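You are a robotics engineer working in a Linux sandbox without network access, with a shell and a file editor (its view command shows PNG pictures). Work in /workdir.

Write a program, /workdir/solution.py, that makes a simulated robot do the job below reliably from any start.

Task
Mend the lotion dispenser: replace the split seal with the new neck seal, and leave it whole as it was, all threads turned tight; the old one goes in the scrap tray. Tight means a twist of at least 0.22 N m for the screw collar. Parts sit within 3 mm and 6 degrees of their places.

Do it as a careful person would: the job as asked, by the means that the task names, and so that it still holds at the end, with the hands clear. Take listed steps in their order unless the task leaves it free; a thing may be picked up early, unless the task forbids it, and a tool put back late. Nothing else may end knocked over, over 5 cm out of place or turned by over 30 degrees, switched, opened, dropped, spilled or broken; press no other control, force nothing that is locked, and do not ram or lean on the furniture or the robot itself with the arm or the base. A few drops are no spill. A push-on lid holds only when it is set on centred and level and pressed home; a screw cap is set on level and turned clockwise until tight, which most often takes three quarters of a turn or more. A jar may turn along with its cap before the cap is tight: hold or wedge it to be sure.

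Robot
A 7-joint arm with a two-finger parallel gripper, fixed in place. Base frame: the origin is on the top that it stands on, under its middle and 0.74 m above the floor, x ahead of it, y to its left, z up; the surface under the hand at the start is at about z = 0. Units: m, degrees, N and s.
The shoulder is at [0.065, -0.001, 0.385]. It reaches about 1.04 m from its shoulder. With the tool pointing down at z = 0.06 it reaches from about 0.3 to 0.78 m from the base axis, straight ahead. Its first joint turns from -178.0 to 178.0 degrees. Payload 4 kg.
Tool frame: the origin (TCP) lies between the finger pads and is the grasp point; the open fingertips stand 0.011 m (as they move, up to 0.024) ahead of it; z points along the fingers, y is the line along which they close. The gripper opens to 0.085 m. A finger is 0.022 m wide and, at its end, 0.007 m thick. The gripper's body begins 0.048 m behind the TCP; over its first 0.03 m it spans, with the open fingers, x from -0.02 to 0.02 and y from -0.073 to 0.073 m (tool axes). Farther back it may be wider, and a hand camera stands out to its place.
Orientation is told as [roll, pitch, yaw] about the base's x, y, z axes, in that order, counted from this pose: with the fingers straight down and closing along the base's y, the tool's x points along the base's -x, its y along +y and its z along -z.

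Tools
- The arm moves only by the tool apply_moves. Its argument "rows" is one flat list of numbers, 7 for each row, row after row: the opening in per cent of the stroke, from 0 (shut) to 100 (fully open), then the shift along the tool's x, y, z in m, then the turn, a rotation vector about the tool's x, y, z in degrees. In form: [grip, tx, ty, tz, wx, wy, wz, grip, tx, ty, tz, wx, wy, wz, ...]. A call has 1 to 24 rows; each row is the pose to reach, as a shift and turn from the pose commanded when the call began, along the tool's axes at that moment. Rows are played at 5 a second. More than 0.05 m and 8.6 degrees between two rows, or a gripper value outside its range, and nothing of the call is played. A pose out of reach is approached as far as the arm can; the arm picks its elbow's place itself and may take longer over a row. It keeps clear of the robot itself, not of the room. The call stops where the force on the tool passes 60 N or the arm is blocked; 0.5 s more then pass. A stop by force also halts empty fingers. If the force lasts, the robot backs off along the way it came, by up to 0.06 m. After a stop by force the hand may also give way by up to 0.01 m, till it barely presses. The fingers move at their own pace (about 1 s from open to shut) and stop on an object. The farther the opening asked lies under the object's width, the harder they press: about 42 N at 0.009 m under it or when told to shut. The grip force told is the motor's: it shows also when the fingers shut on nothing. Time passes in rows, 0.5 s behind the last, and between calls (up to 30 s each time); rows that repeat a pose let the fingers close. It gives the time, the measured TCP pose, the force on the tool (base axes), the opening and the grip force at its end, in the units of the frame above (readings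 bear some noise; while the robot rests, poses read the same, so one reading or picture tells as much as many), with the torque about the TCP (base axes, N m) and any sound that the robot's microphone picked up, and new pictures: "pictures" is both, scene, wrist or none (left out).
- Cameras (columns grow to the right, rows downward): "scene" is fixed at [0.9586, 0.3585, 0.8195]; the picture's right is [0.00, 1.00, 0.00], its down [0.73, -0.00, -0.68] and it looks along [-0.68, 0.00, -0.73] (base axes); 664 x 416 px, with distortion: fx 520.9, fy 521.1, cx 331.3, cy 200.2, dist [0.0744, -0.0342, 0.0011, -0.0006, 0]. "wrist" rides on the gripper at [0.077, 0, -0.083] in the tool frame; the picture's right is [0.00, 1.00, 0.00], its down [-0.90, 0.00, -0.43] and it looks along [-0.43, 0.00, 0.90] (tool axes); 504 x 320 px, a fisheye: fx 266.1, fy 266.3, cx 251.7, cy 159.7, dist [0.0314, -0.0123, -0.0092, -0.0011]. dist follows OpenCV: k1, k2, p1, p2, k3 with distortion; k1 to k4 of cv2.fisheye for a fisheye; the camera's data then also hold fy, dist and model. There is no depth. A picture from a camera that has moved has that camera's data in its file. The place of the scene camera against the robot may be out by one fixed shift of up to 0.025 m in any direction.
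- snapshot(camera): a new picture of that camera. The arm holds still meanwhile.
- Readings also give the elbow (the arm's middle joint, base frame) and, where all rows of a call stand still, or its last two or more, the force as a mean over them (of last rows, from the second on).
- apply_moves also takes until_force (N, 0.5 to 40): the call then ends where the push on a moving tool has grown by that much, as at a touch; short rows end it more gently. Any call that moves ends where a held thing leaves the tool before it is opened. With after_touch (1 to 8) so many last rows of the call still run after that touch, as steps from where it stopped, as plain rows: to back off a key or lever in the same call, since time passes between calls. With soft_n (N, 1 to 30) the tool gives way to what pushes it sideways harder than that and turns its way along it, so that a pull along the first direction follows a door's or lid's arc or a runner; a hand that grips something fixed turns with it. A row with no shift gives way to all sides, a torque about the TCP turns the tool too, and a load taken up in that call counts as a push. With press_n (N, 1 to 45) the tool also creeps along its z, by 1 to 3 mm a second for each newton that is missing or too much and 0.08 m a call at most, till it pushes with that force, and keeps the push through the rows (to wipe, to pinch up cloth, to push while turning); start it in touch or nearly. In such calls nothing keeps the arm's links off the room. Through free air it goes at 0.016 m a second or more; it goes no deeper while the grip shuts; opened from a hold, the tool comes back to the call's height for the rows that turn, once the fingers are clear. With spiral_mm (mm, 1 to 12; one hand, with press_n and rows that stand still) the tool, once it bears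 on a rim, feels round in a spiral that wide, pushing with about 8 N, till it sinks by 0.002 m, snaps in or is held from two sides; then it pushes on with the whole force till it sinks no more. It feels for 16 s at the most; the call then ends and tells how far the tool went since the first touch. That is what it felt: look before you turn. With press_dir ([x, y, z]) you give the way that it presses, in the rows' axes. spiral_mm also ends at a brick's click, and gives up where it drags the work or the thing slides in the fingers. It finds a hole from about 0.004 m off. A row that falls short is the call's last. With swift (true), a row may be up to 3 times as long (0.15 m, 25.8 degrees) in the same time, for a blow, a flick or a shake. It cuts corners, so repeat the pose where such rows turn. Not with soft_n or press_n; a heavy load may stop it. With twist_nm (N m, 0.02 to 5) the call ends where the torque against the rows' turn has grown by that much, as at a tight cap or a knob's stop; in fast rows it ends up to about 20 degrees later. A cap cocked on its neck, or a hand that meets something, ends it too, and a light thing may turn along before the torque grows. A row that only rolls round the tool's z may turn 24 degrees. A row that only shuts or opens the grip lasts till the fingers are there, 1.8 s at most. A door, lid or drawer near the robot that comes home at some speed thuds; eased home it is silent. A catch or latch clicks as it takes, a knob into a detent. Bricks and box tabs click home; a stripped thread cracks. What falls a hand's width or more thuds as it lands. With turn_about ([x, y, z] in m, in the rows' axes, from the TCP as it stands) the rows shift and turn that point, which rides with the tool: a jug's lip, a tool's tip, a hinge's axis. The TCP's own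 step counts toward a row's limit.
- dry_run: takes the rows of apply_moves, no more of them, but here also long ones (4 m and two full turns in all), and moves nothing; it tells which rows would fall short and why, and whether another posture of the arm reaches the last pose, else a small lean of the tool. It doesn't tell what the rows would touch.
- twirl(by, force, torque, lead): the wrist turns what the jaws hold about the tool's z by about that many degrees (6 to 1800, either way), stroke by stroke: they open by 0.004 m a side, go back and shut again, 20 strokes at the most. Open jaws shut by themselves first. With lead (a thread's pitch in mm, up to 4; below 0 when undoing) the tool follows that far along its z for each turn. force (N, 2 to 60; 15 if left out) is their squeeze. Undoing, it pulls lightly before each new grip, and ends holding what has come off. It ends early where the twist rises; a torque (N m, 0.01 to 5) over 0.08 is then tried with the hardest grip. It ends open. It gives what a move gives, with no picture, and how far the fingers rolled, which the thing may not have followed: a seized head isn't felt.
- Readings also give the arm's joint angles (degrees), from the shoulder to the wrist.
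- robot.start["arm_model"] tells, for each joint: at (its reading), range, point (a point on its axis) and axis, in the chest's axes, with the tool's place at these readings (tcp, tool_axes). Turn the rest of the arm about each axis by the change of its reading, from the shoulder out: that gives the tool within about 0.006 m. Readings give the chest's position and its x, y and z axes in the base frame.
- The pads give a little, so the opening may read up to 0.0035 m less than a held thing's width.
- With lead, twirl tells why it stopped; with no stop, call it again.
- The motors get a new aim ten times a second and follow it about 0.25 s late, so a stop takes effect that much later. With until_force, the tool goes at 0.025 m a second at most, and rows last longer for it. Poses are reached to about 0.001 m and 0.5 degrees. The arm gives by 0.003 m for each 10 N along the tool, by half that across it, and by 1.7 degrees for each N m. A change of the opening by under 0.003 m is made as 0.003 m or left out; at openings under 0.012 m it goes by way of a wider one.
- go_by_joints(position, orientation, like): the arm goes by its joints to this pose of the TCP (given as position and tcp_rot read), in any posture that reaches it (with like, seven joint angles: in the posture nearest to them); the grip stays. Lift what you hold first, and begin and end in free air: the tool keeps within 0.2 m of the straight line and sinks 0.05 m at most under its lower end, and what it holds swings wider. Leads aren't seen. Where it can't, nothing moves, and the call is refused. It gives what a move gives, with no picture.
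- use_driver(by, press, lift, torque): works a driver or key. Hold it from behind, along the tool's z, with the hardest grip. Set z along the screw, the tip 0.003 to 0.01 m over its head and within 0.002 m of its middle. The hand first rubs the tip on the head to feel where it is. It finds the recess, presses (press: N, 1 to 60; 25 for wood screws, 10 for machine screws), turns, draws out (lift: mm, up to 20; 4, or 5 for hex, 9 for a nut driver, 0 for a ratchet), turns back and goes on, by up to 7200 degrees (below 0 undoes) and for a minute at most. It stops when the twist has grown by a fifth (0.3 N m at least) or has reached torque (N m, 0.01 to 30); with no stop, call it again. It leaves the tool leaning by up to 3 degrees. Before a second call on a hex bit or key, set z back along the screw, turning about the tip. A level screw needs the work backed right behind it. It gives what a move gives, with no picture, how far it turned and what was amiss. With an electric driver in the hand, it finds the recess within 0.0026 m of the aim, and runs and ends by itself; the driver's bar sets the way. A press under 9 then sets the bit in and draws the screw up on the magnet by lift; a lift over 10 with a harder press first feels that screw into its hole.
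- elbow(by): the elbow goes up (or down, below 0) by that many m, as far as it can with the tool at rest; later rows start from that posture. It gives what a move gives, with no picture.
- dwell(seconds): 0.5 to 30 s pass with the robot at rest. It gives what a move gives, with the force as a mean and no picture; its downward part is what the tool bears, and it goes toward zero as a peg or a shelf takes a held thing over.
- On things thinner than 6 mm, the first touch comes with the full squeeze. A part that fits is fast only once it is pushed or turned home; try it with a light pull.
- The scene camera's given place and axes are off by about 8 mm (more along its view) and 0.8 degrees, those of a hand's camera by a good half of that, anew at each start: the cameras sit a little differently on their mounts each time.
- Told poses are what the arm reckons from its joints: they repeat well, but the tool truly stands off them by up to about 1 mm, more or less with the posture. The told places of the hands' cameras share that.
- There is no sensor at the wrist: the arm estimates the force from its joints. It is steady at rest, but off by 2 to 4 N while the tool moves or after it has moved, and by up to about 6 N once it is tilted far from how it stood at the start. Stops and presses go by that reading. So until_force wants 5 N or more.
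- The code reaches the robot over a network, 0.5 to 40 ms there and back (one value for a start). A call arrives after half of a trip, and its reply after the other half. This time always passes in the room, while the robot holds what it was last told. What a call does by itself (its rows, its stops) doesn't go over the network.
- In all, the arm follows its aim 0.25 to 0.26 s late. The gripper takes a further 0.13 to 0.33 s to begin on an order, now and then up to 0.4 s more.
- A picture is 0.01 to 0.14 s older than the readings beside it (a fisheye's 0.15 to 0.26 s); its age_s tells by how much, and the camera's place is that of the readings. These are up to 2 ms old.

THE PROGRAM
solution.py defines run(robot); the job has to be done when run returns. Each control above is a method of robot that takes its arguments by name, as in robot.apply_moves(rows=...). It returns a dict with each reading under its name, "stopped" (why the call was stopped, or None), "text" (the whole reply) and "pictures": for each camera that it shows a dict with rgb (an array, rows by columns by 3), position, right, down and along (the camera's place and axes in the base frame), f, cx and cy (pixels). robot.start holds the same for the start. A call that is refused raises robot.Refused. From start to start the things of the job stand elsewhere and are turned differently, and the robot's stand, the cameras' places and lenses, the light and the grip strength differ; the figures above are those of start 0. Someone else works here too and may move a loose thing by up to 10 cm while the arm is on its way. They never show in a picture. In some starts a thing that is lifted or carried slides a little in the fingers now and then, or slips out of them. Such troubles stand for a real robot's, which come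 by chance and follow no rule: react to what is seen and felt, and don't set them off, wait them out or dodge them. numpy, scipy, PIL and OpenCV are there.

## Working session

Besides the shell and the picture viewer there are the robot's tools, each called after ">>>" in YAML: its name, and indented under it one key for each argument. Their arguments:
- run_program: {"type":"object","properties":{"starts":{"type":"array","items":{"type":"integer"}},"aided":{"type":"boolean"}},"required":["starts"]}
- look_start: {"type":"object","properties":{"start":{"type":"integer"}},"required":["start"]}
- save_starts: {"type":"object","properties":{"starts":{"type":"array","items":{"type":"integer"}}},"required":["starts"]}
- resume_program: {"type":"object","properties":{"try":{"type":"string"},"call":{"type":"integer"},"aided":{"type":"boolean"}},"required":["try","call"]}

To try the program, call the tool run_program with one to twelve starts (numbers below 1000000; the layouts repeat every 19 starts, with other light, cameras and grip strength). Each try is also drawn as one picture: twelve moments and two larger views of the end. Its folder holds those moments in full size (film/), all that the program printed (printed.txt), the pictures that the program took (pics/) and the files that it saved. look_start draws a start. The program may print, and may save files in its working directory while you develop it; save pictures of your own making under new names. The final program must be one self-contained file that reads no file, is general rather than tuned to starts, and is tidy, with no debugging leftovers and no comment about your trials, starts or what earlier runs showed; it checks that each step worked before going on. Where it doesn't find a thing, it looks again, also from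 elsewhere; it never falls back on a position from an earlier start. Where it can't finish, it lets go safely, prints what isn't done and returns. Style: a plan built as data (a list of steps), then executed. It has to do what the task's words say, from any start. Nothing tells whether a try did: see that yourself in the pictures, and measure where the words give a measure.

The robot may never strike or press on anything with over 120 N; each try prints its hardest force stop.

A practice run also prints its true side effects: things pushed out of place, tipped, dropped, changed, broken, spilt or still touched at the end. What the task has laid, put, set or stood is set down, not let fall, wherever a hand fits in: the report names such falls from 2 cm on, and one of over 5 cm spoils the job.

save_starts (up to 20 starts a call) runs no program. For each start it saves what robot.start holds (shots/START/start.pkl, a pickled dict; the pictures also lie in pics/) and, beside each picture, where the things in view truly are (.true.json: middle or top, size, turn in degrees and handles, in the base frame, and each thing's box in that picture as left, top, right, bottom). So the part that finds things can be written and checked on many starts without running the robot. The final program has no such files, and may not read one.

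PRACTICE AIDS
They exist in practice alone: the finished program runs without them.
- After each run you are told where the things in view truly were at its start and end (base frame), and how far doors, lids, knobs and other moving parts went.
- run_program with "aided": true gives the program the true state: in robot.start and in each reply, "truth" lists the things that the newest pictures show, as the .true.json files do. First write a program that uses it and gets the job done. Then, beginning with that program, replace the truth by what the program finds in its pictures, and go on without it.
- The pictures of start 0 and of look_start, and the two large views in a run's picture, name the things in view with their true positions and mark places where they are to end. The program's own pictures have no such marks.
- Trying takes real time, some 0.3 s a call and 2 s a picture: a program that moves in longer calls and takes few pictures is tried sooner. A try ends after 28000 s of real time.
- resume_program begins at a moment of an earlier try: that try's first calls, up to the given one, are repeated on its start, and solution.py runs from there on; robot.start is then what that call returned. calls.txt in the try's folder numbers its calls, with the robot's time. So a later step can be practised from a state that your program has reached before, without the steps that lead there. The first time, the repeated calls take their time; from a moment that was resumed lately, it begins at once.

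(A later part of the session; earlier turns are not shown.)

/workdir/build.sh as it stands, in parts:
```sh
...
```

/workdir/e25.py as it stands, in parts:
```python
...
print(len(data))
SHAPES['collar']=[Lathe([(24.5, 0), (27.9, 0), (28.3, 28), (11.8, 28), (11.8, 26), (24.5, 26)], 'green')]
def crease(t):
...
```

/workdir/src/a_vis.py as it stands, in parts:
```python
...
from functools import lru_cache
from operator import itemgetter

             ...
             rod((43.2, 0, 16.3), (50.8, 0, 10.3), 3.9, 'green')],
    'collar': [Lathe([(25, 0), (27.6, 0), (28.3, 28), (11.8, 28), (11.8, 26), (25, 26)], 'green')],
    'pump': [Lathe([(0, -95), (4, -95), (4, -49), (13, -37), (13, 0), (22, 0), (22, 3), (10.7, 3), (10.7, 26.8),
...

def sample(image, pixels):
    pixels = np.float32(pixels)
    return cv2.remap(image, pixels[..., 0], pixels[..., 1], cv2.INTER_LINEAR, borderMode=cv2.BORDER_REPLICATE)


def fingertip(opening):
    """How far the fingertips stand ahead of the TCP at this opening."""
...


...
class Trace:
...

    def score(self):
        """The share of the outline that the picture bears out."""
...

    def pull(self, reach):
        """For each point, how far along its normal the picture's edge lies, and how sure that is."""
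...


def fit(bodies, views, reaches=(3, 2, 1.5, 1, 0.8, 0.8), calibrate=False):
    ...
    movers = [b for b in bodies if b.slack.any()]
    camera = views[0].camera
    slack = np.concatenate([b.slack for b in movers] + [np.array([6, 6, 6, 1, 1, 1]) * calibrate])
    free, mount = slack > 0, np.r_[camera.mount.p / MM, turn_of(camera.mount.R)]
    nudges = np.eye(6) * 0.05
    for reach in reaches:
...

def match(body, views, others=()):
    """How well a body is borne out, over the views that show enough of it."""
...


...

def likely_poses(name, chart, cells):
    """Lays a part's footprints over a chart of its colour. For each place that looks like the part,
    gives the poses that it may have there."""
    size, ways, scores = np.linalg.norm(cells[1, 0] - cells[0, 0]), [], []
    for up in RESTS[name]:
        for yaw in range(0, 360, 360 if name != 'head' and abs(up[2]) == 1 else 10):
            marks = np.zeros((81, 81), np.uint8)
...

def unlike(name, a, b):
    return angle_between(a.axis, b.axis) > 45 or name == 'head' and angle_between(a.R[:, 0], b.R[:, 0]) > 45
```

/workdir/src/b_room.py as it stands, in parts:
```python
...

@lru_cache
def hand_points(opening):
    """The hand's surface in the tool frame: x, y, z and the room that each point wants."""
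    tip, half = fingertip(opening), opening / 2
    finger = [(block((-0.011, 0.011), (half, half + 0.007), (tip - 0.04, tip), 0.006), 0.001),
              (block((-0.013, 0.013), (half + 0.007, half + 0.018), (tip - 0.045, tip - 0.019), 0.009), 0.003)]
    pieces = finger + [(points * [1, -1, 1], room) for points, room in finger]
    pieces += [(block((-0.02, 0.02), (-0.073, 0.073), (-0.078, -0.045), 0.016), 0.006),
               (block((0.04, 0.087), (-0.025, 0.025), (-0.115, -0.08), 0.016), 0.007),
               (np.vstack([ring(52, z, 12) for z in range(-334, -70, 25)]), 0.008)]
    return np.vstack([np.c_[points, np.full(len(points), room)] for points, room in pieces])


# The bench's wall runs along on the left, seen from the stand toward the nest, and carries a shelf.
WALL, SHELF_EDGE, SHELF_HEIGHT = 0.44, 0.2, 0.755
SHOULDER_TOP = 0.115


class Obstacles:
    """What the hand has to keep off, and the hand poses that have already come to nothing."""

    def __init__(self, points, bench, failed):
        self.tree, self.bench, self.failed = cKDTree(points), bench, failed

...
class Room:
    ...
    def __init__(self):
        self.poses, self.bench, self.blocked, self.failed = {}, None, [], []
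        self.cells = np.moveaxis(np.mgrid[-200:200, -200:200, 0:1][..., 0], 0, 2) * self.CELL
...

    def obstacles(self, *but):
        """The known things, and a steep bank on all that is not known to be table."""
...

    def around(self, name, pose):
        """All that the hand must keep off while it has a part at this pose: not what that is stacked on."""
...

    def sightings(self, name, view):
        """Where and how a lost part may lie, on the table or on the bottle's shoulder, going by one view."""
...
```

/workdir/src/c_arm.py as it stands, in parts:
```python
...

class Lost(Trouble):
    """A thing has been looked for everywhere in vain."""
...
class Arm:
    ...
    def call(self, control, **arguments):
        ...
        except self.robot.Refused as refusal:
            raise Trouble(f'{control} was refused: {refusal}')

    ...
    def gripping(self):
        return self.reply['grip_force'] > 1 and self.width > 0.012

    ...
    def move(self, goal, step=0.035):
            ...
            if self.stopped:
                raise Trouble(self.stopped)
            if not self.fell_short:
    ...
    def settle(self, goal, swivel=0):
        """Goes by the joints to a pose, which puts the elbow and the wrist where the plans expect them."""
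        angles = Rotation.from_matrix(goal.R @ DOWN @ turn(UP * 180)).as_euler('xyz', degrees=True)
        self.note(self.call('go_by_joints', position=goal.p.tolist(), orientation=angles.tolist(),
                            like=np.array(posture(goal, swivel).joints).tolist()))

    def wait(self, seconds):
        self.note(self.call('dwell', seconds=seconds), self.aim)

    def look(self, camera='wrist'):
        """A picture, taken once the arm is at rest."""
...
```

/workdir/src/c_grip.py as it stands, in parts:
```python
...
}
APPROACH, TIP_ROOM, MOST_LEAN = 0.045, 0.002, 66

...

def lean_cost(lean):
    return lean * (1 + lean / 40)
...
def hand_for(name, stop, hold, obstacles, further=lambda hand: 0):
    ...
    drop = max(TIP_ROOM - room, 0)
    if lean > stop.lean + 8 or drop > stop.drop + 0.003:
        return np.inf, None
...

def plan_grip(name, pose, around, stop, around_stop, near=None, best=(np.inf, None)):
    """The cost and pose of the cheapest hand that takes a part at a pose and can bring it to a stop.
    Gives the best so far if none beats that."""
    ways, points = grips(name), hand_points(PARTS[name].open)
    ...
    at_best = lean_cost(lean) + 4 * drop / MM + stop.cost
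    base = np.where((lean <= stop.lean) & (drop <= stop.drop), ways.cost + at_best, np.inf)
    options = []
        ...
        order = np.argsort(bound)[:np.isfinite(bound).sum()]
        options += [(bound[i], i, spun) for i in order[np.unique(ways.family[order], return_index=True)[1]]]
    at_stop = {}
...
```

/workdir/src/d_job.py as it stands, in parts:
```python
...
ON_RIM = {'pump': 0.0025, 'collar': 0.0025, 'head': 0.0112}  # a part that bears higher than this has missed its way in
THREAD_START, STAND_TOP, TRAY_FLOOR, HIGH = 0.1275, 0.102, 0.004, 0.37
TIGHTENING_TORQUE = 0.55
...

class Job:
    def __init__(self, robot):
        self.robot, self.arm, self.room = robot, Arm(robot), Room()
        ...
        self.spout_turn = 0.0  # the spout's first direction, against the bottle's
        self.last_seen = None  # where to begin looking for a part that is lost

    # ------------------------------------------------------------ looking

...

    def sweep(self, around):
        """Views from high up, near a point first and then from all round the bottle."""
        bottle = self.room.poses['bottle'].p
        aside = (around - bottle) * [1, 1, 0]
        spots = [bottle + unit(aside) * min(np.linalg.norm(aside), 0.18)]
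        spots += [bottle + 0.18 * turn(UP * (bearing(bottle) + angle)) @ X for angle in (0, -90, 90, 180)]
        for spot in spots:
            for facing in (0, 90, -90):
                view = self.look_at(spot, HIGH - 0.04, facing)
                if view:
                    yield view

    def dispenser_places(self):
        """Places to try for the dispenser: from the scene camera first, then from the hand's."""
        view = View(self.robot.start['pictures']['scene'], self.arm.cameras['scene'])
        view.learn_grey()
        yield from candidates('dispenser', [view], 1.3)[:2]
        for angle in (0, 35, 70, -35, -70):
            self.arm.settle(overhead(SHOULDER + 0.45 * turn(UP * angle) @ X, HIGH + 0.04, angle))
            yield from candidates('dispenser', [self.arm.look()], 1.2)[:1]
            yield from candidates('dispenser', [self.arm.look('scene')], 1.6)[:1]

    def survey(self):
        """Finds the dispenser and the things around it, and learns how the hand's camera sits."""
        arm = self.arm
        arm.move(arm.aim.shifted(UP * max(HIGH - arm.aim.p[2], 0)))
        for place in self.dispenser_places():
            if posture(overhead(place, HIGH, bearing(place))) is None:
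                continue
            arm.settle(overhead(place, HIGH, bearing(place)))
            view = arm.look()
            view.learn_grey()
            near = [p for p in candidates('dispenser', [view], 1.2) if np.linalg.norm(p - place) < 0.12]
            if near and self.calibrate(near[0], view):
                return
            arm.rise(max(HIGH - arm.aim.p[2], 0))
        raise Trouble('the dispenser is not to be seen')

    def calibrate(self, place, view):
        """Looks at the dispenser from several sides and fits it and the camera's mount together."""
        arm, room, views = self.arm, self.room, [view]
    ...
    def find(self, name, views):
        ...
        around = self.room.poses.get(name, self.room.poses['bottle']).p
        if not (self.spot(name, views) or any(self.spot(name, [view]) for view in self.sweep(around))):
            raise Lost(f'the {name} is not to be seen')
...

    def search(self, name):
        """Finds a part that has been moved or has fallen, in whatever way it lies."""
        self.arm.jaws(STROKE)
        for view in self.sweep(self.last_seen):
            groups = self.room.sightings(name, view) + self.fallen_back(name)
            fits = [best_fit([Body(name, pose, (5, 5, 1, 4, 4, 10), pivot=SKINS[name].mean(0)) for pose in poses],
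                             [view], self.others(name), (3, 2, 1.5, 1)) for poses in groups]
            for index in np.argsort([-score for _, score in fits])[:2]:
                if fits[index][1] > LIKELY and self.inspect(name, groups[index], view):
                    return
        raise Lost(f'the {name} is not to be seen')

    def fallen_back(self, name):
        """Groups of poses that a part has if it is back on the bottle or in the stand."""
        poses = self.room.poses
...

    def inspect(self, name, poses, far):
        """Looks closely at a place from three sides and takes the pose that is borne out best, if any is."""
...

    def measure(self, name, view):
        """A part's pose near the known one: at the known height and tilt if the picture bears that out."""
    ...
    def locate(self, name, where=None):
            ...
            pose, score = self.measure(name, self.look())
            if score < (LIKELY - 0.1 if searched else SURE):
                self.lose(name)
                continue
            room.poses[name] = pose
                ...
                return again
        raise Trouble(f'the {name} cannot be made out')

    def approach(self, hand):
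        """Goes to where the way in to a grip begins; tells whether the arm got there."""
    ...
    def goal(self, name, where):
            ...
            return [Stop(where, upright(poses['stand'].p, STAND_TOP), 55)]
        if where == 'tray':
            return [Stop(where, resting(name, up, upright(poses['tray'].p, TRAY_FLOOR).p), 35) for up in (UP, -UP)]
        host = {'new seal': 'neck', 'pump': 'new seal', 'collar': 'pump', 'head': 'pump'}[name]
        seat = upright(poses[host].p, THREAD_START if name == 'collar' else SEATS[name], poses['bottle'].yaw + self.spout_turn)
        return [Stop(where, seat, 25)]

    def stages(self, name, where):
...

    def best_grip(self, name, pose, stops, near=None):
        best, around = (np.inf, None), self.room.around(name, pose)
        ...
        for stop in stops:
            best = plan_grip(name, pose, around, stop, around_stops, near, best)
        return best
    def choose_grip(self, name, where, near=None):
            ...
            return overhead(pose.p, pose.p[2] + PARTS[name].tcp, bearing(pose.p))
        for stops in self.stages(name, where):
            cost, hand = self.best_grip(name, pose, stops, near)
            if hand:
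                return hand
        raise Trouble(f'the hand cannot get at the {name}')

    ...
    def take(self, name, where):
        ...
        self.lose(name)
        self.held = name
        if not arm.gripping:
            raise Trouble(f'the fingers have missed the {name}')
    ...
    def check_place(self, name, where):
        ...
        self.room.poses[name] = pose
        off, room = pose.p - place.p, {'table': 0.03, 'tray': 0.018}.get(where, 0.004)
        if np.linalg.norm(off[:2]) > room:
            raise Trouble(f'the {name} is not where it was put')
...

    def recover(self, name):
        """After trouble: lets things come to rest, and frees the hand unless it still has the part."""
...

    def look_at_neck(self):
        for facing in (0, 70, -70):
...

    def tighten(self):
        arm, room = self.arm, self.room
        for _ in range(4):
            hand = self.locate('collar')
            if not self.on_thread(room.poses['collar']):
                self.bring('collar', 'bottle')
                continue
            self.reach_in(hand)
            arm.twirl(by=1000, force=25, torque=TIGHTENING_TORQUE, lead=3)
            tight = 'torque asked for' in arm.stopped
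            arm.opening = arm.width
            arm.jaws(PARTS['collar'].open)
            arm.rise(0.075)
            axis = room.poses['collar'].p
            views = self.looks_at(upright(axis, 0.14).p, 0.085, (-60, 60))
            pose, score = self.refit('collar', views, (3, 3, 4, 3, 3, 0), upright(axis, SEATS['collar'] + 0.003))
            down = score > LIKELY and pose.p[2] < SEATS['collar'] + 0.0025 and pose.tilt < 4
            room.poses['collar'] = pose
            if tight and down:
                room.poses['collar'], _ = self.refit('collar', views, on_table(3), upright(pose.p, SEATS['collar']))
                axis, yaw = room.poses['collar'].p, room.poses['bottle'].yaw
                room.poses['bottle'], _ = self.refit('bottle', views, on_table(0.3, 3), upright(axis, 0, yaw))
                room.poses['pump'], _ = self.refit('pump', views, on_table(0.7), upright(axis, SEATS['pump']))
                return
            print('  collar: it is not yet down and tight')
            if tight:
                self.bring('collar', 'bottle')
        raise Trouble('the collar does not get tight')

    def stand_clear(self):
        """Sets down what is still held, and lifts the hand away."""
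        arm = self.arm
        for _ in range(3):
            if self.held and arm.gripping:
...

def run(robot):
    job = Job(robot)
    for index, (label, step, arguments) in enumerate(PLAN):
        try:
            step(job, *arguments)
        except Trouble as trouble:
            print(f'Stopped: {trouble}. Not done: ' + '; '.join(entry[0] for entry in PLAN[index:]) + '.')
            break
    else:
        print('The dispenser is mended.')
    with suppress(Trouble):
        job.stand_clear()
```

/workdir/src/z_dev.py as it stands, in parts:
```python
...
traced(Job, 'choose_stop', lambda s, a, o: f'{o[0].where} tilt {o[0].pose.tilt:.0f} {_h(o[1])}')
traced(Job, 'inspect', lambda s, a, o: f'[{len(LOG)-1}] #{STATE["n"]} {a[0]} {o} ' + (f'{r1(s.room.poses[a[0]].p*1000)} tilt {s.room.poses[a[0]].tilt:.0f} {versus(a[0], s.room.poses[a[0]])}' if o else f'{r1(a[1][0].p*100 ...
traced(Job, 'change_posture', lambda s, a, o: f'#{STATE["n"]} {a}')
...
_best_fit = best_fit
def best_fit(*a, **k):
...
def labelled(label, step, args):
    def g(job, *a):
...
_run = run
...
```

```bash
cd /workdir; cp -r src src_v3; cat > p1.py <<'E'
import re
def sub(path, old, new, count=1):
    s=open(path).read(); assert s.count(old)>=1, (path, old[:60]); assert count!=1 or s.count(old)==1, (path, 'many', old[:60]); open(path,'w').write(s.replace(old,new))
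def between(path, start, end, new):
    s=open(path).read(); a=s.index(start); b=s.index(end,a) if end else len(s); open(path,'w').write(s[:a]+new+s[b:])
A,B,C,G,D=['src/'+n+'.py' for n in ('a_vis','b_room','c_arm','c_grip','d_job')]
E
cat > p2.py <<'E'
from p1 import *
sub(A,"[(25, 0), (27.6, 0), (28.3, 28), (11.8, 28), (11.8, 26), (25, 26)]","[(24.5, 0), (27.9, 0), (28.3, 28), (11.8, 28), (11.8, 26), (24.5, 26)]")
between(A,"def sample(image","def fingertip",'''def sample(image, pixels):
    return np.concatenate([cv2.remap(image, part[..., 0], part[..., 1], cv2.INTER_LINEAR, borderMode=cv2.BORDER_REPLICATE)
                           for part in np.array_split(np.float32(pixels), len(pixels) // 30000 + 1)])


''')
between(A,"    def score(self):","    def pull(self",'''    def sharpness(self):
        """How well each point lies on an edge in the picture."""
        strength = self.contrast(np.arange(-3, 3.1, 0.5))
        near = strength[:, 4:9].max(1)
        return ramp(near, 0.1, 0.25) * ramp(near / (strength.max(1) + 1e-6), 0.6, 0.95)

    def score(self):
        """The share of the outline that the picture bears out."""
        if self.body.name == 'tray':
            inside, outside = self.across(self.view.colour('yellow'), [-2.5, 2.5])[self.outline].T
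            return np.mean(inside * (1 - outside))
        return np.mean((self.sharpness() * self.coloured(np.array([-0.5, 0.5])).max(1))[self.outline])

    def detail(self):
        """The share of all edges, the inner ones too, that the picture bears out."""
        return np.mean(self.sharpness())

''')
sub(A,"    camera = views[0].camera\n","")
sub(A,"    free, mount = slack > 0, np.r_[camera.mount.p / MM, turn_of(camera.mount.R)]\n","""    camera = views[0].camera if calibrate else Camera()
    free, mount = slack > 0, np.r_[camera.mount.p / MM, turn_of(camera.mount.R)]
""")
between(A,"def match(body","def best_fit",'''def match(body, views, others=(), by=Trace.score):
    """How well a body is borne out, over the views that show enough of it."""
    traces = [Trace(view, body, others) for view in views]
    traces = [t for t in traces if t.share > 0.25 and t.outline.sum() >= 8]
    return np.average([by(t) for t in traces], weights=[t.share for t in traces]) if traces else 0.0


''')
sub(A,"def likely_poses(name, chart, cells):","def likely_poses(name, ups, chart, cells):")
sub(A,"    size, ways, scores = np.linalg.norm(cells[1, 0] - cells[0, 0]), [], []\n    for up in RESTS[name]:","    size, ways, scores = cells[1, 0, 0] - cells[0, 0, 0], [], []\n    for up in ups:")
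sub(A,"        for yaw in range(0, 360, 360 if name != 'head' and abs(up[2]) == 1 else 10):","        for yaw in range(0, 360, 10 if name == 'head' or up[0] else 360):")
sub(A,"    return angle_between(a.axis, b.axis) > 45 or","    return angle_between(a.axis, b.axis) > (20 if name == 'pump' else 45) or")

# room
between(B,"    pieces += [(block((-0.02, 0.02)","    return np.vstack([np.c_[points, np.full",'''    body = [ring(33, -86, 12)] + [ring(41 if z > -240 else 52, z, 12) for z in range(-102, -340, -21)]
    pieces += [(block((-0.02, 0.02), (-0.073, 0.073), (-0.078, -0.046), 0.016), 0.005), (np.vstack(body), 0.007),
               (block((0.045, 0.09), (-0.018, 0.018), (-0.115, -0.081), 0.018), 0.006),
               (block((0.05, 0.08), (-0.048, 0.048), (-0.19, -0.155), 0.025), 0.008)]
''')
sub(B,"SHOULDER_TOP = 0.115\n",'''SHOULDER_TOP, TRAY_FLOOR = 0.115, 0.004
PEDESTAL = np.vstack([block((-0.06, 0.13), (-0.14, 0.19), (0, 0.108), 0.01), block((0.01, 0.11), (-0.05, 0.05), (0.1, 0.4), 0.02)])

# How a fallen part may rest: on what level, at which heights it then shows, and which of its directions may point up.
Perch = namedtuple('Perch', 'level heights ups')
PERCHES = {name: [Perch(level, [level + 0.012], ups) for level in (0, SHOULDER_TOP)] for name, ups in RESTS.items()}
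PERCHES['pump'] += [Perch(0.095, [0.117], [X]),
                    Perch(0, np.arange(0.02, 0.12, 0.012), [(1, 0, 0.6), (1, 0, 1.2), (1, 0, 2.4), (1, 0, -0.9)])]
''')
between(B,"    def obstacles(self","    def around(self",'''    def in_tray(self, points):
        return np.all(abs(self.poses['tray'].local(points)[..., :2]) < (0.05, 0.04), axis=-1)

    def leaflet(self, table):
        """Points on a wedge that holds the leaflet, which leans back toward the wall."""
        ahead, left, _ = self.bench.local(self.cells[table == 0]).T
        edge = ahead[(ahead > -0.06) & (abs(left - 0.14) < 0.05)].min(initial=0.1)
        wedge = block((edge - 0.01, 0.55), (0.17, WALL), (0, 0.27), 0.012)
        wedge[:, 2] = np.minimum(wedge[:, 2], 1.9 * (wedge[:, 1] - 0.1))
        return self.bench.apply(wedge)

    def obstacles(self, *but):
        """The known things, and a steep bank on all that is not known to be table."""
        table = self.table()
        inward = cv2.distanceTransform(1 - table, cv2.DIST_L2, 5) * self.CELL
        bank = (inward > 0) & (inward < 0.3)
        bank[1::2], bank[:, 1::2] = False, False
        points = [self.cells[bank] + np.minimum(1.4 * inward[bank], 0.27)[:, None] * UP, self.leaflet(table), PEDESTAL]
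        points += [pose.apply(SKINS[name]) for name, pose in self.poses.items() if name not in but]
        return Obstacles(np.vstack(points + self.bumps), self.bench, self.failed)

''')
sub(B,"self.poses, self.bench, self.blocked, self.failed = {}, None, [], []","""self.poses, self.bench = {}, None
        self.blocked, self.failed, self.bumps = [], [], []  # spots, grips and places of the hand that gave trouble""")
between(B,"    def sightings(self",None,'''    def signs(self, name, view, low):
        """How much each pixel of a view looks like a part; not a number where the view cannot tell."""
        own = SHAPES[name][0].colour
        signs = view.colour(own).copy()
        for other, pose in self.poses.items():
            if SHAPES[other][0].colour in (own, 'cream' if own == 'white' else own):
                signs[silhouette(view, pose.apply(SKINS[other]))] = np.nan
            elif low and other in ('bottle', 'stand'):
                signs[silhouette(view, pose.apply(SKINS[other])) & (signs < 0.5)] = np.nan
        return signs

    def chart(self, name, views, points, heights):
        """How much the place over each point looks like a part at one of these heights, in all views that show it."""
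        signs, chart = [self.signs(name, view, heights[0] < 0.1) for view in views], np.zeros(len(points))
        for z in heights:
            at = points + z * UP
            looks = np.array([np.where(view.sees(at), sample(image, view.project(at[:, None]))[:, 0], np.nan)
                              for view, image in zip(views, signs)])
            count = np.isfinite(looks).sum(0)
            chart = np.maximum(chart, (np.nansum(looks, 0) / np.maximum(count, 1 + (z > 0.015))) ** 2)
        return chart

    def sightings(self, name, views):
        """Where and how a lost part may lie: a group of poses for each place that looks like it."""
        groups, table = [], cv2.dilate(self.table(), disc(2))
        for level, heights, ups in PERCHES[name]:
            centre, reach = (self.poses['bottle'].p, 0.24) if heights[-1] > 0.1 else (views[0].hand.p * [1, 1, 0], 0.4)
            cells = centre + np.moveaxis(np.mgrid[-reach:reach:0.0025, -reach:reach:0.0025, 0:1][..., 0], 0, 2)
            points, shape = cells.reshape(-1, 3), cells.shape[:2]
            chart = np.float32(self.chart(name, views, points, heights) * table[self.index(points)]).reshape(shape)
            cells[..., 2] = np.maximum(level, TRAY_FLOOR * self.in_tray(cells))
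            hits = np.argwhere(chart > 0.5)
            if len(hits) > 15:
                crop = tuple(slice(max(low - 16, 0), high + 16) for low, high in zip(hits.min(0), hits.max(0)))
                groups += likely_poses(name, ups, chart[crop], cells[crop])
        return groups
''')

sub(C,"self.width > 0.012","self.width > 0.004")

# grips
sub(G,"APPROACH, TIP_ROOM","""SPARE_GRIPS = {'pump': [Part(-0.037, 0.0, -0.02, -0.005, 0.026, 0.050, 0.0), Part(-0.095, -0.049, -0.062, -0.046, 0.008, 0.050, 0.0),
                        Part(-0.095, -0.049, -0.084, -0.068, 0.008, 0.050, 0.0)]}  # good only for laying it elsewhere
APPROACH, TIP_ROOM""")
between(G,"@lru_cache\ndef grips","@lru_cache\ndef hand_corners",'''@lru_cache
def grips(name):
    """All hand poses, in a part's frame, whose pads close across its axis. A round part's are not spun about it."""
    def contact(points):
        inside = np.minimum(0.011 - abs(points[..., 0]), tip - points[..., 2])
        return ramp(inside, 0, 0.004).sum(-1)

    shifts, found = np.mgrid[-15:16:3, 0:1, -6:1:3].reshape(3, -1).T * MM, []
    ways = product([PARTS[name], *SPARE_GRIPS.get(name, ())], range(-180, 180, 15 if name == 'head' else 360), range(-180, 180, 5))
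    for family, (part, twist, lean) in enumerate(ways):
        tip, line, plain = fingertip(part.width), np.arange(part.low, part.high, MM)[:, None] * UP, Pose(part.tcp * UP, DOWN)
        twist *= name == 'head'
        hold = plain.turned(turn(UP * twist) @ turn(Y * lean), part.middle * UP)
        enough = min(contact(plain.local(line)), 22)
        firm = np.minimum(contact(hold.local(line) - shifts[:, None]) / enough, 1)
        x, y, z = np.moveaxis(hold.local(SKINS[name]) - shifts[:, None], -1, 0)
        hit = (z < -0.042) | (abs(y) > part.width / 2 + 0.002) & (abs(x) < 0.0135) & (z < tip + 0.0025)
        cost = 60 * (1 - firm) + np.linalg.norm(shifts, axis=1) / MM + min(abs(twist), 30) + max(-part.middle, 0) / MM
        found += [(hold.apply(shifts[i]), hold.R, cost[i], family) for i in np.flatnonzero(~hit.any(1) & (firm > 0.33))]
    return Grips(*map(np.array, zip(*found)))


''')
sub(A,"from operator","from itertools import product\nfrom operator")
sub(G,"def lean_cost(lean):",'''def serves(stop, p):
    """Whether holds with the TCP at these places in the part leave free what has to go into a stop."""
    return (p[..., 2] > 0) | (stop.where in ('table', 'tray'))


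def lean_cost(lean):''')
sub(G,"    if lean > stop.lean + 8 or drop > stop.drop + 0.003:","    if lean > stop.lean + 8 or drop > stop.drop + 0.003 or not serves(stop, hold.p):")
sub(G,"np.where((lean <= stop.lean) & (drop <= stop.drop), ways.cost","np.where((lean <= stop.lean) & (drop <= stop.drop) & serves(stop, ways.p), ways.cost")

# job
sub(D,"THREAD_START, STAND_TOP, TRAY_FLOOR, HIGH = 0.1275, 0.102, 0.004, 0.37","THREAD_START, STAND_TOP, HIGH = 0.1275, 0.102, 0.37")
between(D,"    def sweep(self","    def dispenser_places",'''    def sweep(self, around):
        """Sets of views from high up, near a point first and then from all round the bottle."""
        bottle = self.room.poses['bottle'].p
        aside = (around - bottle) * [1, 1, 0]
        spots = [bottle + unit(aside) * min(np.linalg.norm(aside), 0.18)]
        spots += [bottle + 0.18 * turn(UP * (bearing(bottle) + angle)) @ X for angle in (-90, 0, 90, 180)]
        spots += [bottle + 0.3 * turn(UP * (bearing(bottle) + angle)) @ X for angle in (-60, -120, 120, 60)]
        for spot in spots:
            views = self.looks_at(spot, HIGH - 0.04, (-90, 0, 90))
            if views:
                yield views

''')
sub(D,"any(self.spot(name, [view]) for view in self.sweep(around))","any(self.spot(name, more) for more in self.sweep(around))")
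between(D,"    def search(self","    def fallen_back",'''    def search(self, name):
        """Finds a part that has been moved or has fallen, in whatever way it lies. Goes low only once it is seen."""
        self.arm.jaws(STROKE)
        for views in self.sweep(self.last_seen):
            fits = []
            for poses in self.room.sightings(name, views) + self.fallen_back(name):
                body, score = best_fit([loose(name, pose, 6, 8) for pose in poses], views, self.others(name), (4, 3, 2, 1.5, 1))
                fits.append((score, body.pose, poses))
            for score, pose, poses in sorted(fits, key=first, reverse=True)[:2]:
                if score > LIKELY - 0.05 and self.inspect(name, pose, poses, views):
                    return
        raise Lost(f'the {name} is not to be seen')

''')
between(D,"    def inspect(self","    def measure(self",'''    def inspect(self, name, seen, poses, far):
        """Looks closely from three sides at a part seen from afar, and takes the pose that is borne out best, if any is."""
        room, point, others = self.room, middle(name, seen), self.others(name)
        room.poses[name] = seen
        try:
            views = self.looks_at(point, 0.1, (-100, 0, 100))
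        finally:
            del room.poses[name]
        floor, fits = poses[0].apply(SKINS[name])[:, 2].min(), []
        for pose in [seen, *poses, *(pose.shifted(point - middle(name, pose)) for pose in poses)]:
            body = loose(name, pose, 8, 15)
            fit([body, *others], views + far, (6, 4, 3, 2, 1.5, 1, 0.8))
            above = (body.pose.apply(SKINS[name])[:, 2].min() - floor) / MM
            score = match(body, views, others) - 0.25 * ramp(-above, 1, 6) - 0.08 * ramp(above, 1.5, 6)
            if score > LIKELY:
                fits.append((score + match(body, views, others, Trace.detail), body.pose))
        if fits:
            room.poses[name] = at_rest(name, max(fits, key=first)[1], floor)
        return bool(fits)

''')
sub(D,"class Job:\n",'''def loose(name, pose, slack, turn_slack):
    return Body(name, pose, (slack,) * 3 + (turn_slack,) * 3, pivot=SKINS[name].mean(0))


class Job:
''')
sub(D,"""            if score < (LIKELY - 0.1 if searched else SURE):
                self.lose(name)""","""            if score < (LIKELY - 0.1 if searched else SURE):
                room.failed += [hand] * searched
                self.lose(name)""")
sub(D,"""        off, room = pose.p - place.p, {'table': 0.03, 'tray': 0.018}.get(where, 0.004)
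        if np.linalg.norm(off[:2]) > room:""","""        if where == 'tray':
            if self.room.in_tray(middle(name, pose)) and middle(name, pose)[2] < 0.02:
                return
            raise Trouble(f'the {name} is not in the tray')
        off = pose.p - place.p
        if np.linalg.norm(off[:2]) > (0.03 if where == 'table' else 0.004):""")
E
python3 p2.py && sed -i "s/f'{r1(a\[1\]\[0\].p\*1000)}'/f'{r1(a[1].p*1000)}'/" src/z_dev.py && ./build.sh z_dev && python3 - <<'E'
import os; os.chdir('/workdir')
exec(open('dv.py').read())
for n in PARTS:
    t=time.time(); g=grips(n); print(n,len(g.p),len(set(g.family)),round(time.time()-t,1))
print(len(hand_points(0.05)),len(PEDESTAL))
E
```

```text
1791 solution.py
head 17048 1212 0.3
collar 1720 72 0.0
pump 3180 185 0.1
old seal 1061 72 0.0
new seal 1061 72 0.0
638 2772
```

```bash
cd /workdir; cat > e28.py <<'E'
from dv import *
run,name,where,N=sys.argv[1],sys.argv[2],sys.argv[3],int(sys.argv[4])
log=loadlog(run); V=[mkview(e) for e in log[:45]]
job=Job.__new__(Job); job.room=room=Room(); job.held=None; job.spout_turn=0
for v in V[:6]: v.camera=V[7].camera; room.note_table(v)
room.bench=V[7].poses['nest']
base=[v for v,e in zip(V,log) if e['tag'].startswith((name+' '+where)[:12])][0].poses
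rng=np.random.default_rng(1); bad=[]; good=[]; T=0
while len(bad)+len(good)<N:
    room.poses=dict(base); room.poses.pop(name,None)
    uv=np.array([rng.normal(-0.08 if name=='pump' else 0,0.08),rng.normal(0,0.08),0])
    ups=RESTS[name]; pose=resting(name,ups[rng.integers(len(ups))],room.bench.apply(uv),rng.uniform(0,360))
    skin=pose.apply(SKINS[name]); q=room.bench.local(skin)
    if ((abs(q[:,0])<0.079)&(abs(q[:,1])<0.069)).any(): continue
    oth=np.vstack([p.apply(SKINS[n]) for n,p in room.poses.items()]+[PEDESTAL])
    if cKDTree(oth).query(skin)[0].min()<0.003 or not room.table()[room.index(skin)].all(): continue
    room.poses[name]=pose; t0=time.time()
    d=(r1(uv[:2]*1000,0),round(pose.tilt),round(wrap(heading(pose.axis)-room.bench.yaw)))
    try:
        h=job.choose_grip(name,where); job.held=name; job.hold=squared(name,pose,-h.R[:,1]).inverse()*h; del room.poses[name]
        st,hp=job.choose_stop(where); good.append((st.where,round(angle_between(h.axis,-UP)),job.hold.p[2]<0))
    except Trouble as e: bad.append((d,str(e)[:14]))
    job.held=None; T=max(T,time.time()-t0)
print(run,name,'bad',len(bad),'of',N,'direct',sum(g[0]==where for g in good),'spare',sum(g[2] for g in good),'maxT',round(T,1)); print('   ',bad)
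E
(python3 e28.py 030_start205 pump stand 40; python3 e28.py 030_start205 collar table 40) & (python3 e28.py 030_start203 pump stand 40;  python3 e28.py 030_start203 head table 40); wait
```

```text
030_start205 pump bad 0 of 40 direct 15 spare 4 maxT 11.1
    []
030_start203 pump bad 0 of 40 direct 15 spare 5 maxT 12.6
    []
030_start205 collar bad 0 of 40 direct 40 spare 0 maxT 7.5
    []
030_start203 head bad 4 of 40 direct 36 spare 12 maxT 16.2
    [(([15.0, -130.0], 96, 21), 'the hand canno'), (([-114.0, 27.0], 0, 0), 'the hand canno'), (([-123.0, 50.0], 96, -124), 'the hand canno'), (([-26.0, 218.0], 96, -93), 'the hand canno')]
```

```bash
cd /workdir; sed -i 's/^rng=np.random/exec(sys.argv[5] if len(sys.argv)>5 else "")\nrng=np.random/' e28.py; (python3 e28.py 030_start203 head table 40 "PARTS['head']=PARTS['head']._replace(open=0.038)"; python3 e28.py 030_start205 "new seal" bottle 40 "" ) & (python3 e28.py 030_start211 "new seal" bottle 60;  python3 e28.py 030_start211 head bottle 60); wait
```

```text
030_start211 new seal bad 0 of 60 direct 26 spare 13 maxT 9.9
    []
030_start203 head bad 5 of 40 direct 35 spare 11 maxT 17.8
    [(([9.0, -98.0], 96, 132), 'the hand canno'), (([15.0, -130.0], 96, 21), 'the hand canno'), (([-114.0, 27.0], 0, 0), 'the hand canno'), (([-123.0, 50.0], 96, -124), 'the hand canno'), (([-26.0, 218.0], 96, -93), 'the hand canno')]Traceback (most recent call last):
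  File "/workdir/e28.py", line 7, in <module>
    base=[v for v,e in zip(V,log) if e['tag'].startswith((name+' '+where)[:12])][0].poses
         ~~~~~~~~~~~~~~~~~~~~~~~~~~~~~~~~~~~~~~~~~~~~~~~~~~~~~~~~~~~~~~~~~~~~~~~^^^
IndexError: list index out of range
Traceback (most recent call last):
  File "/workdir/e28.py", line 7, in <module>
    base=[v for v,e in zip(V,log) if e['tag'].startswith((name+' '+where)[:12])][0].poses
         ~~~~~~~~~~~~~~~~~~~~~~~~~~~~~~~~~~~~~~~~~~~~~~~~~~~~~~~~~~~~~~~~~~~~~~~^^^
IndexError: list index out of range
```

```bash
cd /workdir; cat > e29.py <<'E'
from dv import *
run,name,where='030_start203','head','table'
log=loadlog(run); V=[mkview(e) for e in log[:45]]
job=Job.__new__(Job); job.room=room=Room(); job.held=None; job.spout_turn=0
for v in V[:6]: v.camera=V[7].camera; room.note_table(v)
room.bench=V[7].poses['nest']
base=[v for v,e in zip(V,log) if e['tag'].startswith((name+' '+where)[:12])][0].poses
print({n:r1(room.bench.local(p.p),3) for n,p in base.items() if n in('tray','new seal','stand')}, r1(room.bench.p,2), room.bench.yaw)
for uv,tilt,az in (([9,-98],96,132),([15,-130],96,21),([-114,27],0,0),([-123,50],96,-124),([-26,218],96,-93)):
  for up in RESTS[name][:3]:
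    pose=resting(name,up,room.bench.apply(np.r_[uv,0]*MM),0)
    if round(pose.tilt)!=tilt: continue
    if tilt: pose=resting(name,up,room.bench.apply(np.r_[uv,0]*MM),room.bench.yaw+az-heading(pose.axis))
    room.poses=dict(base); room.poses[name]=pose
    ways=grips(name); lean,rm=lean_and_room(name,pose,ways.p,ways.R); ok=np.flatnonzero((lean<=66)&(rm>=TIP_ROOM)); obs=room.around(name,pose); pts=hand_points(PARTS[name].open)
    res=[]
    for i in ok[::3]:
        h=pose*Pose(ways.p[i],ways.R[i]); res.append((obs.gap(h,pts)[0],strain(h,room.bench),lean[i],ways.cost[i],i))
    res.sort(reverse=True); print(uv,len(ok),[r1((a*1000,b,c,d),0) for a,b,c,d,i in res[:2]],[r1((a*1000,b,c,d),0) for a,b,c,d,i in res if b<999][:2])
E
python3 e29.py
```

```text
{'stand': [-0.162, -0.0, 0.0], 'tray': [0.155, 0.015, 0.0], 'new seal': [0.055, -0.116, 0.0]} [0.45, 0.01, 0.0] -0.27165833651616844
[9, -98] 45 [[-4.0, 5.0, 9.0, 83.0], [-4.0, 4.0, 6.0, 79.0]] [[-4.0, 5.0, 9.0, 83.0], [-4.0, 4.0, 6.0, 79.0]]
[9, -98] 45 [[-0.0, inf, 8.0, 81.0], [-0.0, 0.0, 8.0, 81.0]] [[-0.0, 0.0, 8.0, 81.0], [-3.0, 2.0, 17.0, 80.0]]
[15, -130] 45 [[25.0, 6.0, 11.0, 81.0], [21.0, 8.0, 6.0, 79.0]] [[25.0, 6.0, 11.0, 81.0], [21.0, 8.0, 6.0, 79.0]]
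[15, -130] 45 [[-3.0, 32.0, 8.0, 81.0], [-3.0, 31.0, 8.0, 81.0]] [[-3.0, 32.0, 8.0, 81.0], [-3.0, 31.0, 8.0, 81.0]]
[-114, 27] 2374 [[6.0, inf, 10.0, 60.0], [5.0, 24.0, 5.0, 75.0]] [[5.0, 24.0, 5.0, 75.0], [3.0, 9.0, 5.0, 61.0]]
[-123, 50] 45 [[-2.0, inf, 6.0, 79.0], [-2.0, inf, 6.0, 79.0]] [[-3.0, 53.0, 11.0, 81.0]]
[-123, 50] 45 [[-3.0, 8.0, 8.0, 81.0], [-3.0, 4.0, 8.0, 81.0]] [[-3.0, 8.0, 8.0, 81.0], [-3.0, 4.0, 8.0, 81.0]]
[-26, 218] 45 [[43.0, 37.0, 36.0, 66.0], [43.0, 40.0, 31.0, 81.0]] [[43.0, 37.0, 36.0, 66.0], [43.0, 40.0, 31.0, 81.0]]
[-26, 218] 45 [[-1.0, 7.0, 36.0, 83.0], [-1.0, 16.0, 36.0, 83.0]] [[-1.0, 7.0, 36.0, 83.0], [-1.0, 16.0, 36.0, 83.0]]
```

```bash
cd /workdir; cat > p3.py <<'E'
from p1 import *
between(G,"SPARE_GRIPS =","APPROACH, TIP_ROOM",'''
# Other stretches by which a part can at least be laid elsewhere: a frame, the stretch of its z axis, and the width.
SIDEWAYS = np.column_stack([Y, UP, X])
SPARE_GRIPS = {
    'pump': [(Pose(), -0.037, 0.0, 0.026), (Pose(), -0.075, -0.049, 0.008), (Pose(), -0.095, -0.073, 0.008)],
    'head': [(Pose(0.011 * UP, SIDEWAYS), -0.011, 0.011, 0.022), (Pose(0.0164 * UP, SIDEWAYS), 0.022, 0.044, 0.008)],
}
''')
between(G,"@lru_cache\ndef grips","@lru_cache\ndef hand_corners",'''def grips_on(skin, part, twists):
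    """Hand poses whose pads close across a stretch of the z axis, with their costs. Those that differ only by a shift
    come as one family."""
    def contact(points):
        inside = np.minimum(0.011 - abs(points[..., 0]), tip - points[..., 2])
        return ramp(inside, 0, 0.004).sum(-1)

    tip, line, plain = fingertip(part.width), np.arange(part.low, part.high, MM)[:, None] * UP, Pose(part.tcp * UP, DOWN)
    shifts = np.mgrid[-15:16:3, 0:1, -6:1:3].reshape(3, -1).T * MM
    for twist, lean in product(twists, range(-180, 180, 5)):
        hold = plain.turned(turn(UP * twist) @ turn(Y * lean), part.middle * UP)
        firm = np.minimum(contact(hold.local(line) - shifts[:, None]) / contact(plain.local(line)), 1)
        x, y, z = np.moveaxis(hold.local(skin) - shifts[:, None], -1, 0)
        hit = (z < -0.042) | (abs(y) > part.width / 2 + 0.002) & (abs(x) < 0.0135) & (z < tip + 0.0025)
        cost = 60 * (1 - firm) + np.linalg.norm(shifts, axis=1) / MM + min(abs(twist), 30)
        yield [(hold * Pose(shifts[i]), cost[i]) for i in np.flatnonzero(~hit.any(1) & (firm > 0.33))]


@lru_cache
def grips(name):
    """All holds on a part, as hand poses in its frame. A round part's are not spun about its axis."""
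    families = list(grips_on(SKINS[name], PARTS[name], range(-180, 180, 15) if name == 'head' else [0]))
    for frame, low, high, width in SPARE_GRIPS.get(name, ()):
        part = PARTS[name]._replace(low=low, high=high, middle=(low + high) / 2, tcp=(low + high) / 2 + 0.016, width=width)
        families += [[(frame * hold, cost + 25 + abs(part.middle) / MM / 2) for hold, cost in family]
                     for family in grips_on(frame.local(SKINS[name]), part, (0, 90, 180, -90) if name == 'head' else [0])]
    found = [(hold.p, hold.R, cost, index) for index, family in enumerate(families) for hold, cost in family]
    return Grips(*map(np.array, zip(*found)))


''')
between(G,"def serves(","def lean_cost",'''def serves(stop, p, R):
    """Whether holds will do for a stop: a part that has to be fitted must be held across its upper end."""
    x, y, z = np.moveaxis(p + 0.013 * R[..., 2], -1, 0)
    return (z > 0) & (np.hypot(x, y) < 0.022) & (abs(R[..., 2, 1]) < 0.3) | (stop.where in ('table', 'tray'))


''')
sub(G,"serves(stop, hold.p)","serves(stop, hold.p, hold.R)")
sub(G,"    base = np.where((lean <= stop.lean) & (drop <= stop.drop) & serves(stop, ways.p), ways.cost + at_best, np.inf)","    fit_for = (lean <= stop.lean) & (drop <= stop.drop) & serves(stop, ways.p, ways.R)\n    base = np.where(fit_for, ways.cost + at_best, np.inf)")
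sub(G,"        options += [(bound[i], i, spun) for i in order[np.unique(ways.family[order], return_index=True)[1]]]",
"""        kinds = ways.family[order] * 4 + (order % 4 if thorough else 0)
        options += [(bound[i], i, spun) for i in order[np.unique(kinds, return_index=True)[1]]]""")
sub(G,"near=None, best=(np.inf, None)):","near, thorough, best):")
sub(G,"    Gives the best so far if none beats that.","    Tries the best of each family, or a few of each. Gives the best so far if none beats that.")
sub(D,"def best_grip(self, name, pose, stops, near=None):","def best_grip(self, name, pose, stops, near=None, thorough=False):")
sub(D,"around_stops, near, best)","around_stops, near, thorough, best)")
sub(D,"""        for stops in self.stages(name, where):
            cost, hand = self.best_grip(name, pose, stops, near)
            if hand:
                return hand
        raise Trouble(f'the hand cannot get at the {name}')""","""        for thorough in (False, True):
            for stops in self.stages(name, where):
                cost, hand = self.best_grip(name, pose, stops, near, thorough)
                if hand:
                    return hand
        raise Stuck(f'the hand cannot get at the {name}')""")
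sub(C,'''class Lost(Trouble):''','''class Stuck(Trouble):
    """A part lies so that it cannot be taken."""


class Lost(Trouble):''')
E
python3 p3.py; sed -i 's/log\[:45\]/log[:150]/' e28.py; python3 e28.py 030_start203 head table 40 & python3 e28.py 030_start211 head bottle 50; wait
```

```text
030_start203 head bad 1 of 40 direct 39 spare 10 maxT 25.2
    [(([-123.0, 50.0], 96, -124), 'the hand canno')]
030_start211 head bad 1 of 50 direct 16 spare 17 maxT 32.7
    [(([-100.0, 47.0], 0, -45), 'the hand canno')]
```

```bash
cd /workdir; cat > e30.py <<'E'
from dv import *
import json
for d in sorted(glob.glob('/workdir/shots/*'),key=lambda s:int(s.split('/')[-1]))[:19]:
    T={}
    for f in glob.glob(d+'/pics/*.true.json'):
        j=json.load(open(f)); j=j if isinstance(j,list) else j.get('things',j)
        for t in j: T[t['name']]=t
    s=pickle.load(open(d+'/start.pkl','rb')); b=T.get('bulk lotion bottle') or T.get('screw collar'); h=T.get('pump head')
    if not b or not h: print(d, 'none', list(T)); continue
    bench=upright(b['centre'],0,h['yaw']); sc=s['pictures']['scene']; p,a=np.array(sc['position']),np.array(sc['along']); hit=p-a*p[2]/a[2]
    print(d[-2:],'bearing',round(bearing(bench.p)),'r',round(np.linalg.norm((bench.p-SHOULDER)[:2]),2),'start uv',r1(bench.local(np.array(s['position'])),2),'scene hit',r1(bench.local(hit)[:2],2),'shoulder',r1(bench.local(SHOULDER)[:2],2))
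E
python3 e30.py
```

```text
/0 bearing 52 r 0.41 start uv [-0.04, 0.27, 0.33] scene hit [-0.06, 0.11] shoulder [-0.41, -0.05]
/1 bearing 20 r 0.47 start uv [-0.17, 0.18, 0.41] scene hit [-0.22, 0.09] shoulder [-0.44, -0.16]
/2 bearing 51 r 0.51 start uv [-0.21, -0.32, 0.46] scene hit [-0.21, 0.11] shoulder [-0.51, -0.05]
/3 bearing 58 r 0.47 start uv [-0.07, 0.03, 0.44] scene hit [-0.09, 0.06] shoulder [-0.46, -0.1]
/4 bearing 16 r 0.41 start uv [0.05, -0.1, 0.38] scene hit [-0.23, -0.0] shoulder [-0.39, -0.11]
/5 bearing 69 r 0.5 start uv [-0.05, -0.13, 0.43] scene hit [-0.05, 0.1] shoulder [-0.46, -0.2]
/6 bearing 1 r 0.39 start uv [0.07, -0.16, 0.38] scene hit [-0.03, 0.1] shoulder [-0.39, -0.01]
/7 bearing 9 r 0.39 start uv [-0.0, 0.04, 0.46] scene hit [-0.12, 0.09] shoulder [-0.39, -0.06]
/8 bearing 18 r 0.36 start uv [0.04, 0.21, 0.39] scene hit [0.41, 0.19] shoulder [-0.34, -0.11]
/9 bearing 78 r 0.55 start uv [-0.1, -0.03, 0.37] scene hit [-0.05, 0.15] shoulder [-0.46, -0.3]
10 bearing 16 r 0.41 start uv [0.03, 0.13, 0.37] scene hit [-0.27, 0.0] shoulder [-0.39, -0.11]
11 bearing 20 r 0.47 start uv [-0.25, 0.12, 0.43] scene hit [-0.23, 0.17] shoulder [-0.44, -0.16]
12 bearing 71 r 0.57 start uv [-0.12, -0.31, 0.46] scene hit [-0.13, 0.04] shoulder [-0.51, -0.25]
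13 bearing 1 r 0.39 start uv [-0.04, 0.28, 0.33] scene hit [-0.1, 0.15] shoulder [-0.39, -0.01]
14 bearing 9 r 0.39 start uv [0.09, -0.15, 0.37] scene hit [-0.22, 0.14] shoulder [-0.39, -0.06]
15 bearing 1 r 0.39 start uv [0.05, -0.23, 0.35] scene hit [-0.04, 0.11] shoulder [-0.39, -0.01]
16 bearing 18 r 0.36 start uv [0.03, -0.01, 0.43] scene hit [0.31, -0.01] shoulder [-0.34, -0.11]
17 bearing 58 r 0.47 start uv [-0.14, 0.23, 0.41] scene hit [-0.14, 0.19] shoulder [-0.46, -0.1]
18 bearing 23 r 0.53 start uv [-0.22, 0.11, 0.46] scene hit [-0.16, 0.25] shoulder [-0.49, -0.21]
```

```bash
cd /workdir; cat > p4.py <<'E'
from p1 import *
between(D,"    def dispenser_places","    def calibrate",'''    def dispenser_places(self):
        """Places to try for the dispenser: from the scene camera first, then from looking round with the hand's."""
        arm, start = self.arm, self.arm.hand.p
        view = View(self.robot.start['pictures']['scene'], arm.cameras['scene'])
        view.learn_grey()
        yield from candidates('dispenser', [view], 1.3)[:2]
        for angle, facing in product((0, -30), (0, -90, 90)):
            spot = turn(UP * angle) @ start
            with suppress(Trouble):
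                arm.settle(overhead(spot, HIGH + 0.06, bearing(spot) + facing))
            yield from candidates('dispenser', [arm.look()], 1.2)[:1]
            yield from candidates('dispenser', [arm.look('scene')], 1.6)[:1]

    def survey(self):
        """Finds the dispenser and the things around it, and learns how the hand's camera sits."""
        arm = self.arm
        for place in self.dispenser_places():
            with suppress(OutOfReach):
                arm.rise(max(HIGH - arm.aim.p[2], 0), 0.035)
                arm.settle(overhead(place, HIGH, bearing(place)))
                view = arm.look()
                view.learn_grey()
                near = [p for p in candidates('dispenser', [view], 1.2) if np.linalg.norm(p - place) < 0.12]
                if near and self.calibrate(near[0], view):
                    return
        raise Lost('the dispenser is not to be seen')

''')
between(C,"        angles = Rotation.from_matrix(goal.R @ DOWN","    def wait(self",'''        angles = Rotation.from_matrix(goal.R @ DOWN @ turn(UP * 180)).as_euler('xyz', degrees=True)
        arm = posture(goal, swivel)
        if arm is None:
            raise OutOfReach('the arm does not reach there')
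        self.note(self.call('go_by_joints', position=goal.p.tolist(), orientation=angles.tolist(),
                            like=np.array(arm.joints).tolist()))

''')
sub(C,"            raise Trouble(f'{control} was refused: {refusal}')","            raise OutOfReach(f'{control} was refused: {refusal}')")
sub(C,"                raise Trouble(self.stopped)","                raise Blocked(self.stopped)")
sub(C,'''class Stuck(Trouble):''','''class Blocked(Trouble):
    """The hand has met something where the way seemed free."""


class Stuck(Trouble):''')
sub(D,"raise Trouble(f'the {name} cannot be made out')\n\n    def approach","raise Stuck(f'the {name} cannot be made out')\n\n    def approach")
sub(D,"        self.last_seen = None  # where to begin looking for a part that is lost\n","""        self.last_seen = None  # where to begin looking for a part that is lost
        self.refusals = 0  # how often the held part has not gone to its goal
""")
sub(D,"        self.held = name\n","        self.held, self.refusals = name, 0\n")
between(D,"    def recover(self","    def look_at_neck",'''    def recover(self, name, trouble):
        """After trouble: lets things come to rest, and frees the hand unless it still has the part."""
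        arm = self.arm
        if isinstance(trouble, Blocked):
            self.room.bumps.append(arm.hand.apply(hand_points(arm.opening)[:, :3]))
        arm.wait(3)
        if self.held and arm.gripping:
            self.refusals += 1
            return
        self.held, self.last_seen = None, arm.hand.p
        self.lose(name)
        arm.jaws(max(arm.opening, PARTS[name].open))
        with suppress(OutOfReach):
            arm.follow(arm.aim.shifted(-APPROACH * arm.aim.axis), 0.02)

    def keep_at(self, name, attempt):
        """Repeats an attempt with a part until it tells that it is done, recovering from trouble in between."""
        stuck = 0
        for _ in range(14):
            try:
                if attempt():
                    return
            except Trouble as trouble:
                stuck += isinstance(trouble, Stuck)
                if isinstance(trouble, Lost) or stuck > 2:
                    raise
                print(f'  {name}: {trouble}')
                self.recover(name, trouble)
        raise Trouble(f'the {name} keeps giving trouble')

    # ------------------------------------------------------------ steps

    def bring(self, name, where):
        self.keep_at(name, lambda: self.try_to_bring(name, where))

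    def try_to_bring(self, name, where):
        """Brings a part to its goal, or one stage nearer to it if it lies the wrong way up."""
        if not self.held:
            self.take(name, where)
        stop = self.put(where if self.refusals < 2 else None)
        if stop.where != where or where == 'table' and stop.pose.tilt > 1:
            self.lose(name)
            return False
        self.check_place(name, where)
        return True

''')
between(D,"    def tighten(self","    def stand_clear",'''    def tighten(self):
        self.keep_at('collar', self.try_to_tighten)
        room = self.room
        views = self.looks_at(upright(room.poses['collar'].p, 0.14).p, 0.085, (60, -60))
        room.poses['collar'], _ = self.refit('collar', views, on_table(3), upright(room.poses['collar'].p, SEATS['collar']))
        axis, yaw = room.poses['collar'].p, room.poses['bottle'].yaw
        room.poses['bottle'], _ = self.refit('bottle', views, on_table(0.3, 3), upright(axis, 0, yaw))
        room.poses['pump'], _ = self.refit('pump', views, on_table(0.7), upright(axis, SEATS['pump']))

    def try_to_tighten(self):
        """Turns the collar till it is tight and sees that it has gone all the way down. One that is cocked is set on anew."""
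        arm, room = self.arm, self.room
        hand = self.locate('collar')
        if not self.on_thread(room.poses['collar']):
            self.bring('collar', 'bottle')
            return False
        self.reach_in(hand)
        arm.twirl(by=1000, force=25, torque=TIGHTENING_TORQUE, lead=3)
        tight = 'torque asked for' in arm.stopped
        arm.opening = arm.width
        arm.jaws(PARTS['collar'].open)
        arm.rise(0.075)
        axis = room.poses['collar'].p
        views = self.looks_at(upright(axis, 0.14).p, 0.085, (-60, 60))
        pose, score = self.refit('collar', views, (3, 3, 4, 3, 3, 0), upright(axis, SEATS['collar'] + 0.003))
        down = score > LIKELY and pose.p[2] < SEATS['collar'] + 0.0025 and pose.tilt < 4
        room.poses['collar'] = pose
        if tight and not down:
            print('  collar: it has jammed before it was down')
            self.bring('collar', 'bottle')
        return tight and down

''')
between(D,"def run(robot)",None,'''def run(robot):
    job = Job(robot)
    for index, (label, step, arguments) in enumerate(PLAN):
        try:
            step(job, *arguments)
        except Exception as trouble:
            print(f'Stopped: {trouble}. Not done: ' + '; '.join(entry[0] for entry in PLAN[index:]) + '.')
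            break
    else:
        print('The dispenser is mended.')
    with suppress(Trouble):
        job.stand_clear()
''')
Z='src/z_dev.py'
sub(Z,"""dprint(f'== {label} #{STATE.get("n",0)} t={job.arm.reply["t"]}'); step(job, *a)""","""dprint(f'== {label} #{STATE.get("n",0)} t={job.arm.reply["t"]}')
        try: step(job, *a)
        except Trouble: raise
        except Exception: dprint('CRASH', traceback.format_exc()); raise""")
E
python3 p4.py; grep -n "def tighten" -A10 src/d_job.py | head -12
```

```text
559:    def tighten(self):
560-        self.keep_at('collar', self.try_to_tighten)
561-        room = self.room
562-        views = self.looks_at(upright(room.poses['collar'].p, 0.14).p, 0.085, (60, -60))
563-        room.poses['collar'], _ = self.refit('collar', views, on_table(3), upright(room.poses['collar'].p, SEATS['collar']))
564-        axis, yaw = room.poses['collar'].p, room.poses['bottle'].yaw
565-        room.poses['bottle'], _ = self.refit('bottle', views, on_table(0.3, 3), upright(axis, 0, yaw))
566-        room.poses['pump'], _ = self.refit('pump', views, on_table(0.7), upright(axis, SEATS['pump']))
567-
568-    def try_to_tighten(self):
569-        """Turns the collar till it is tight and sees that it has gone all the way down. One that is cocked is set on anew."""
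```

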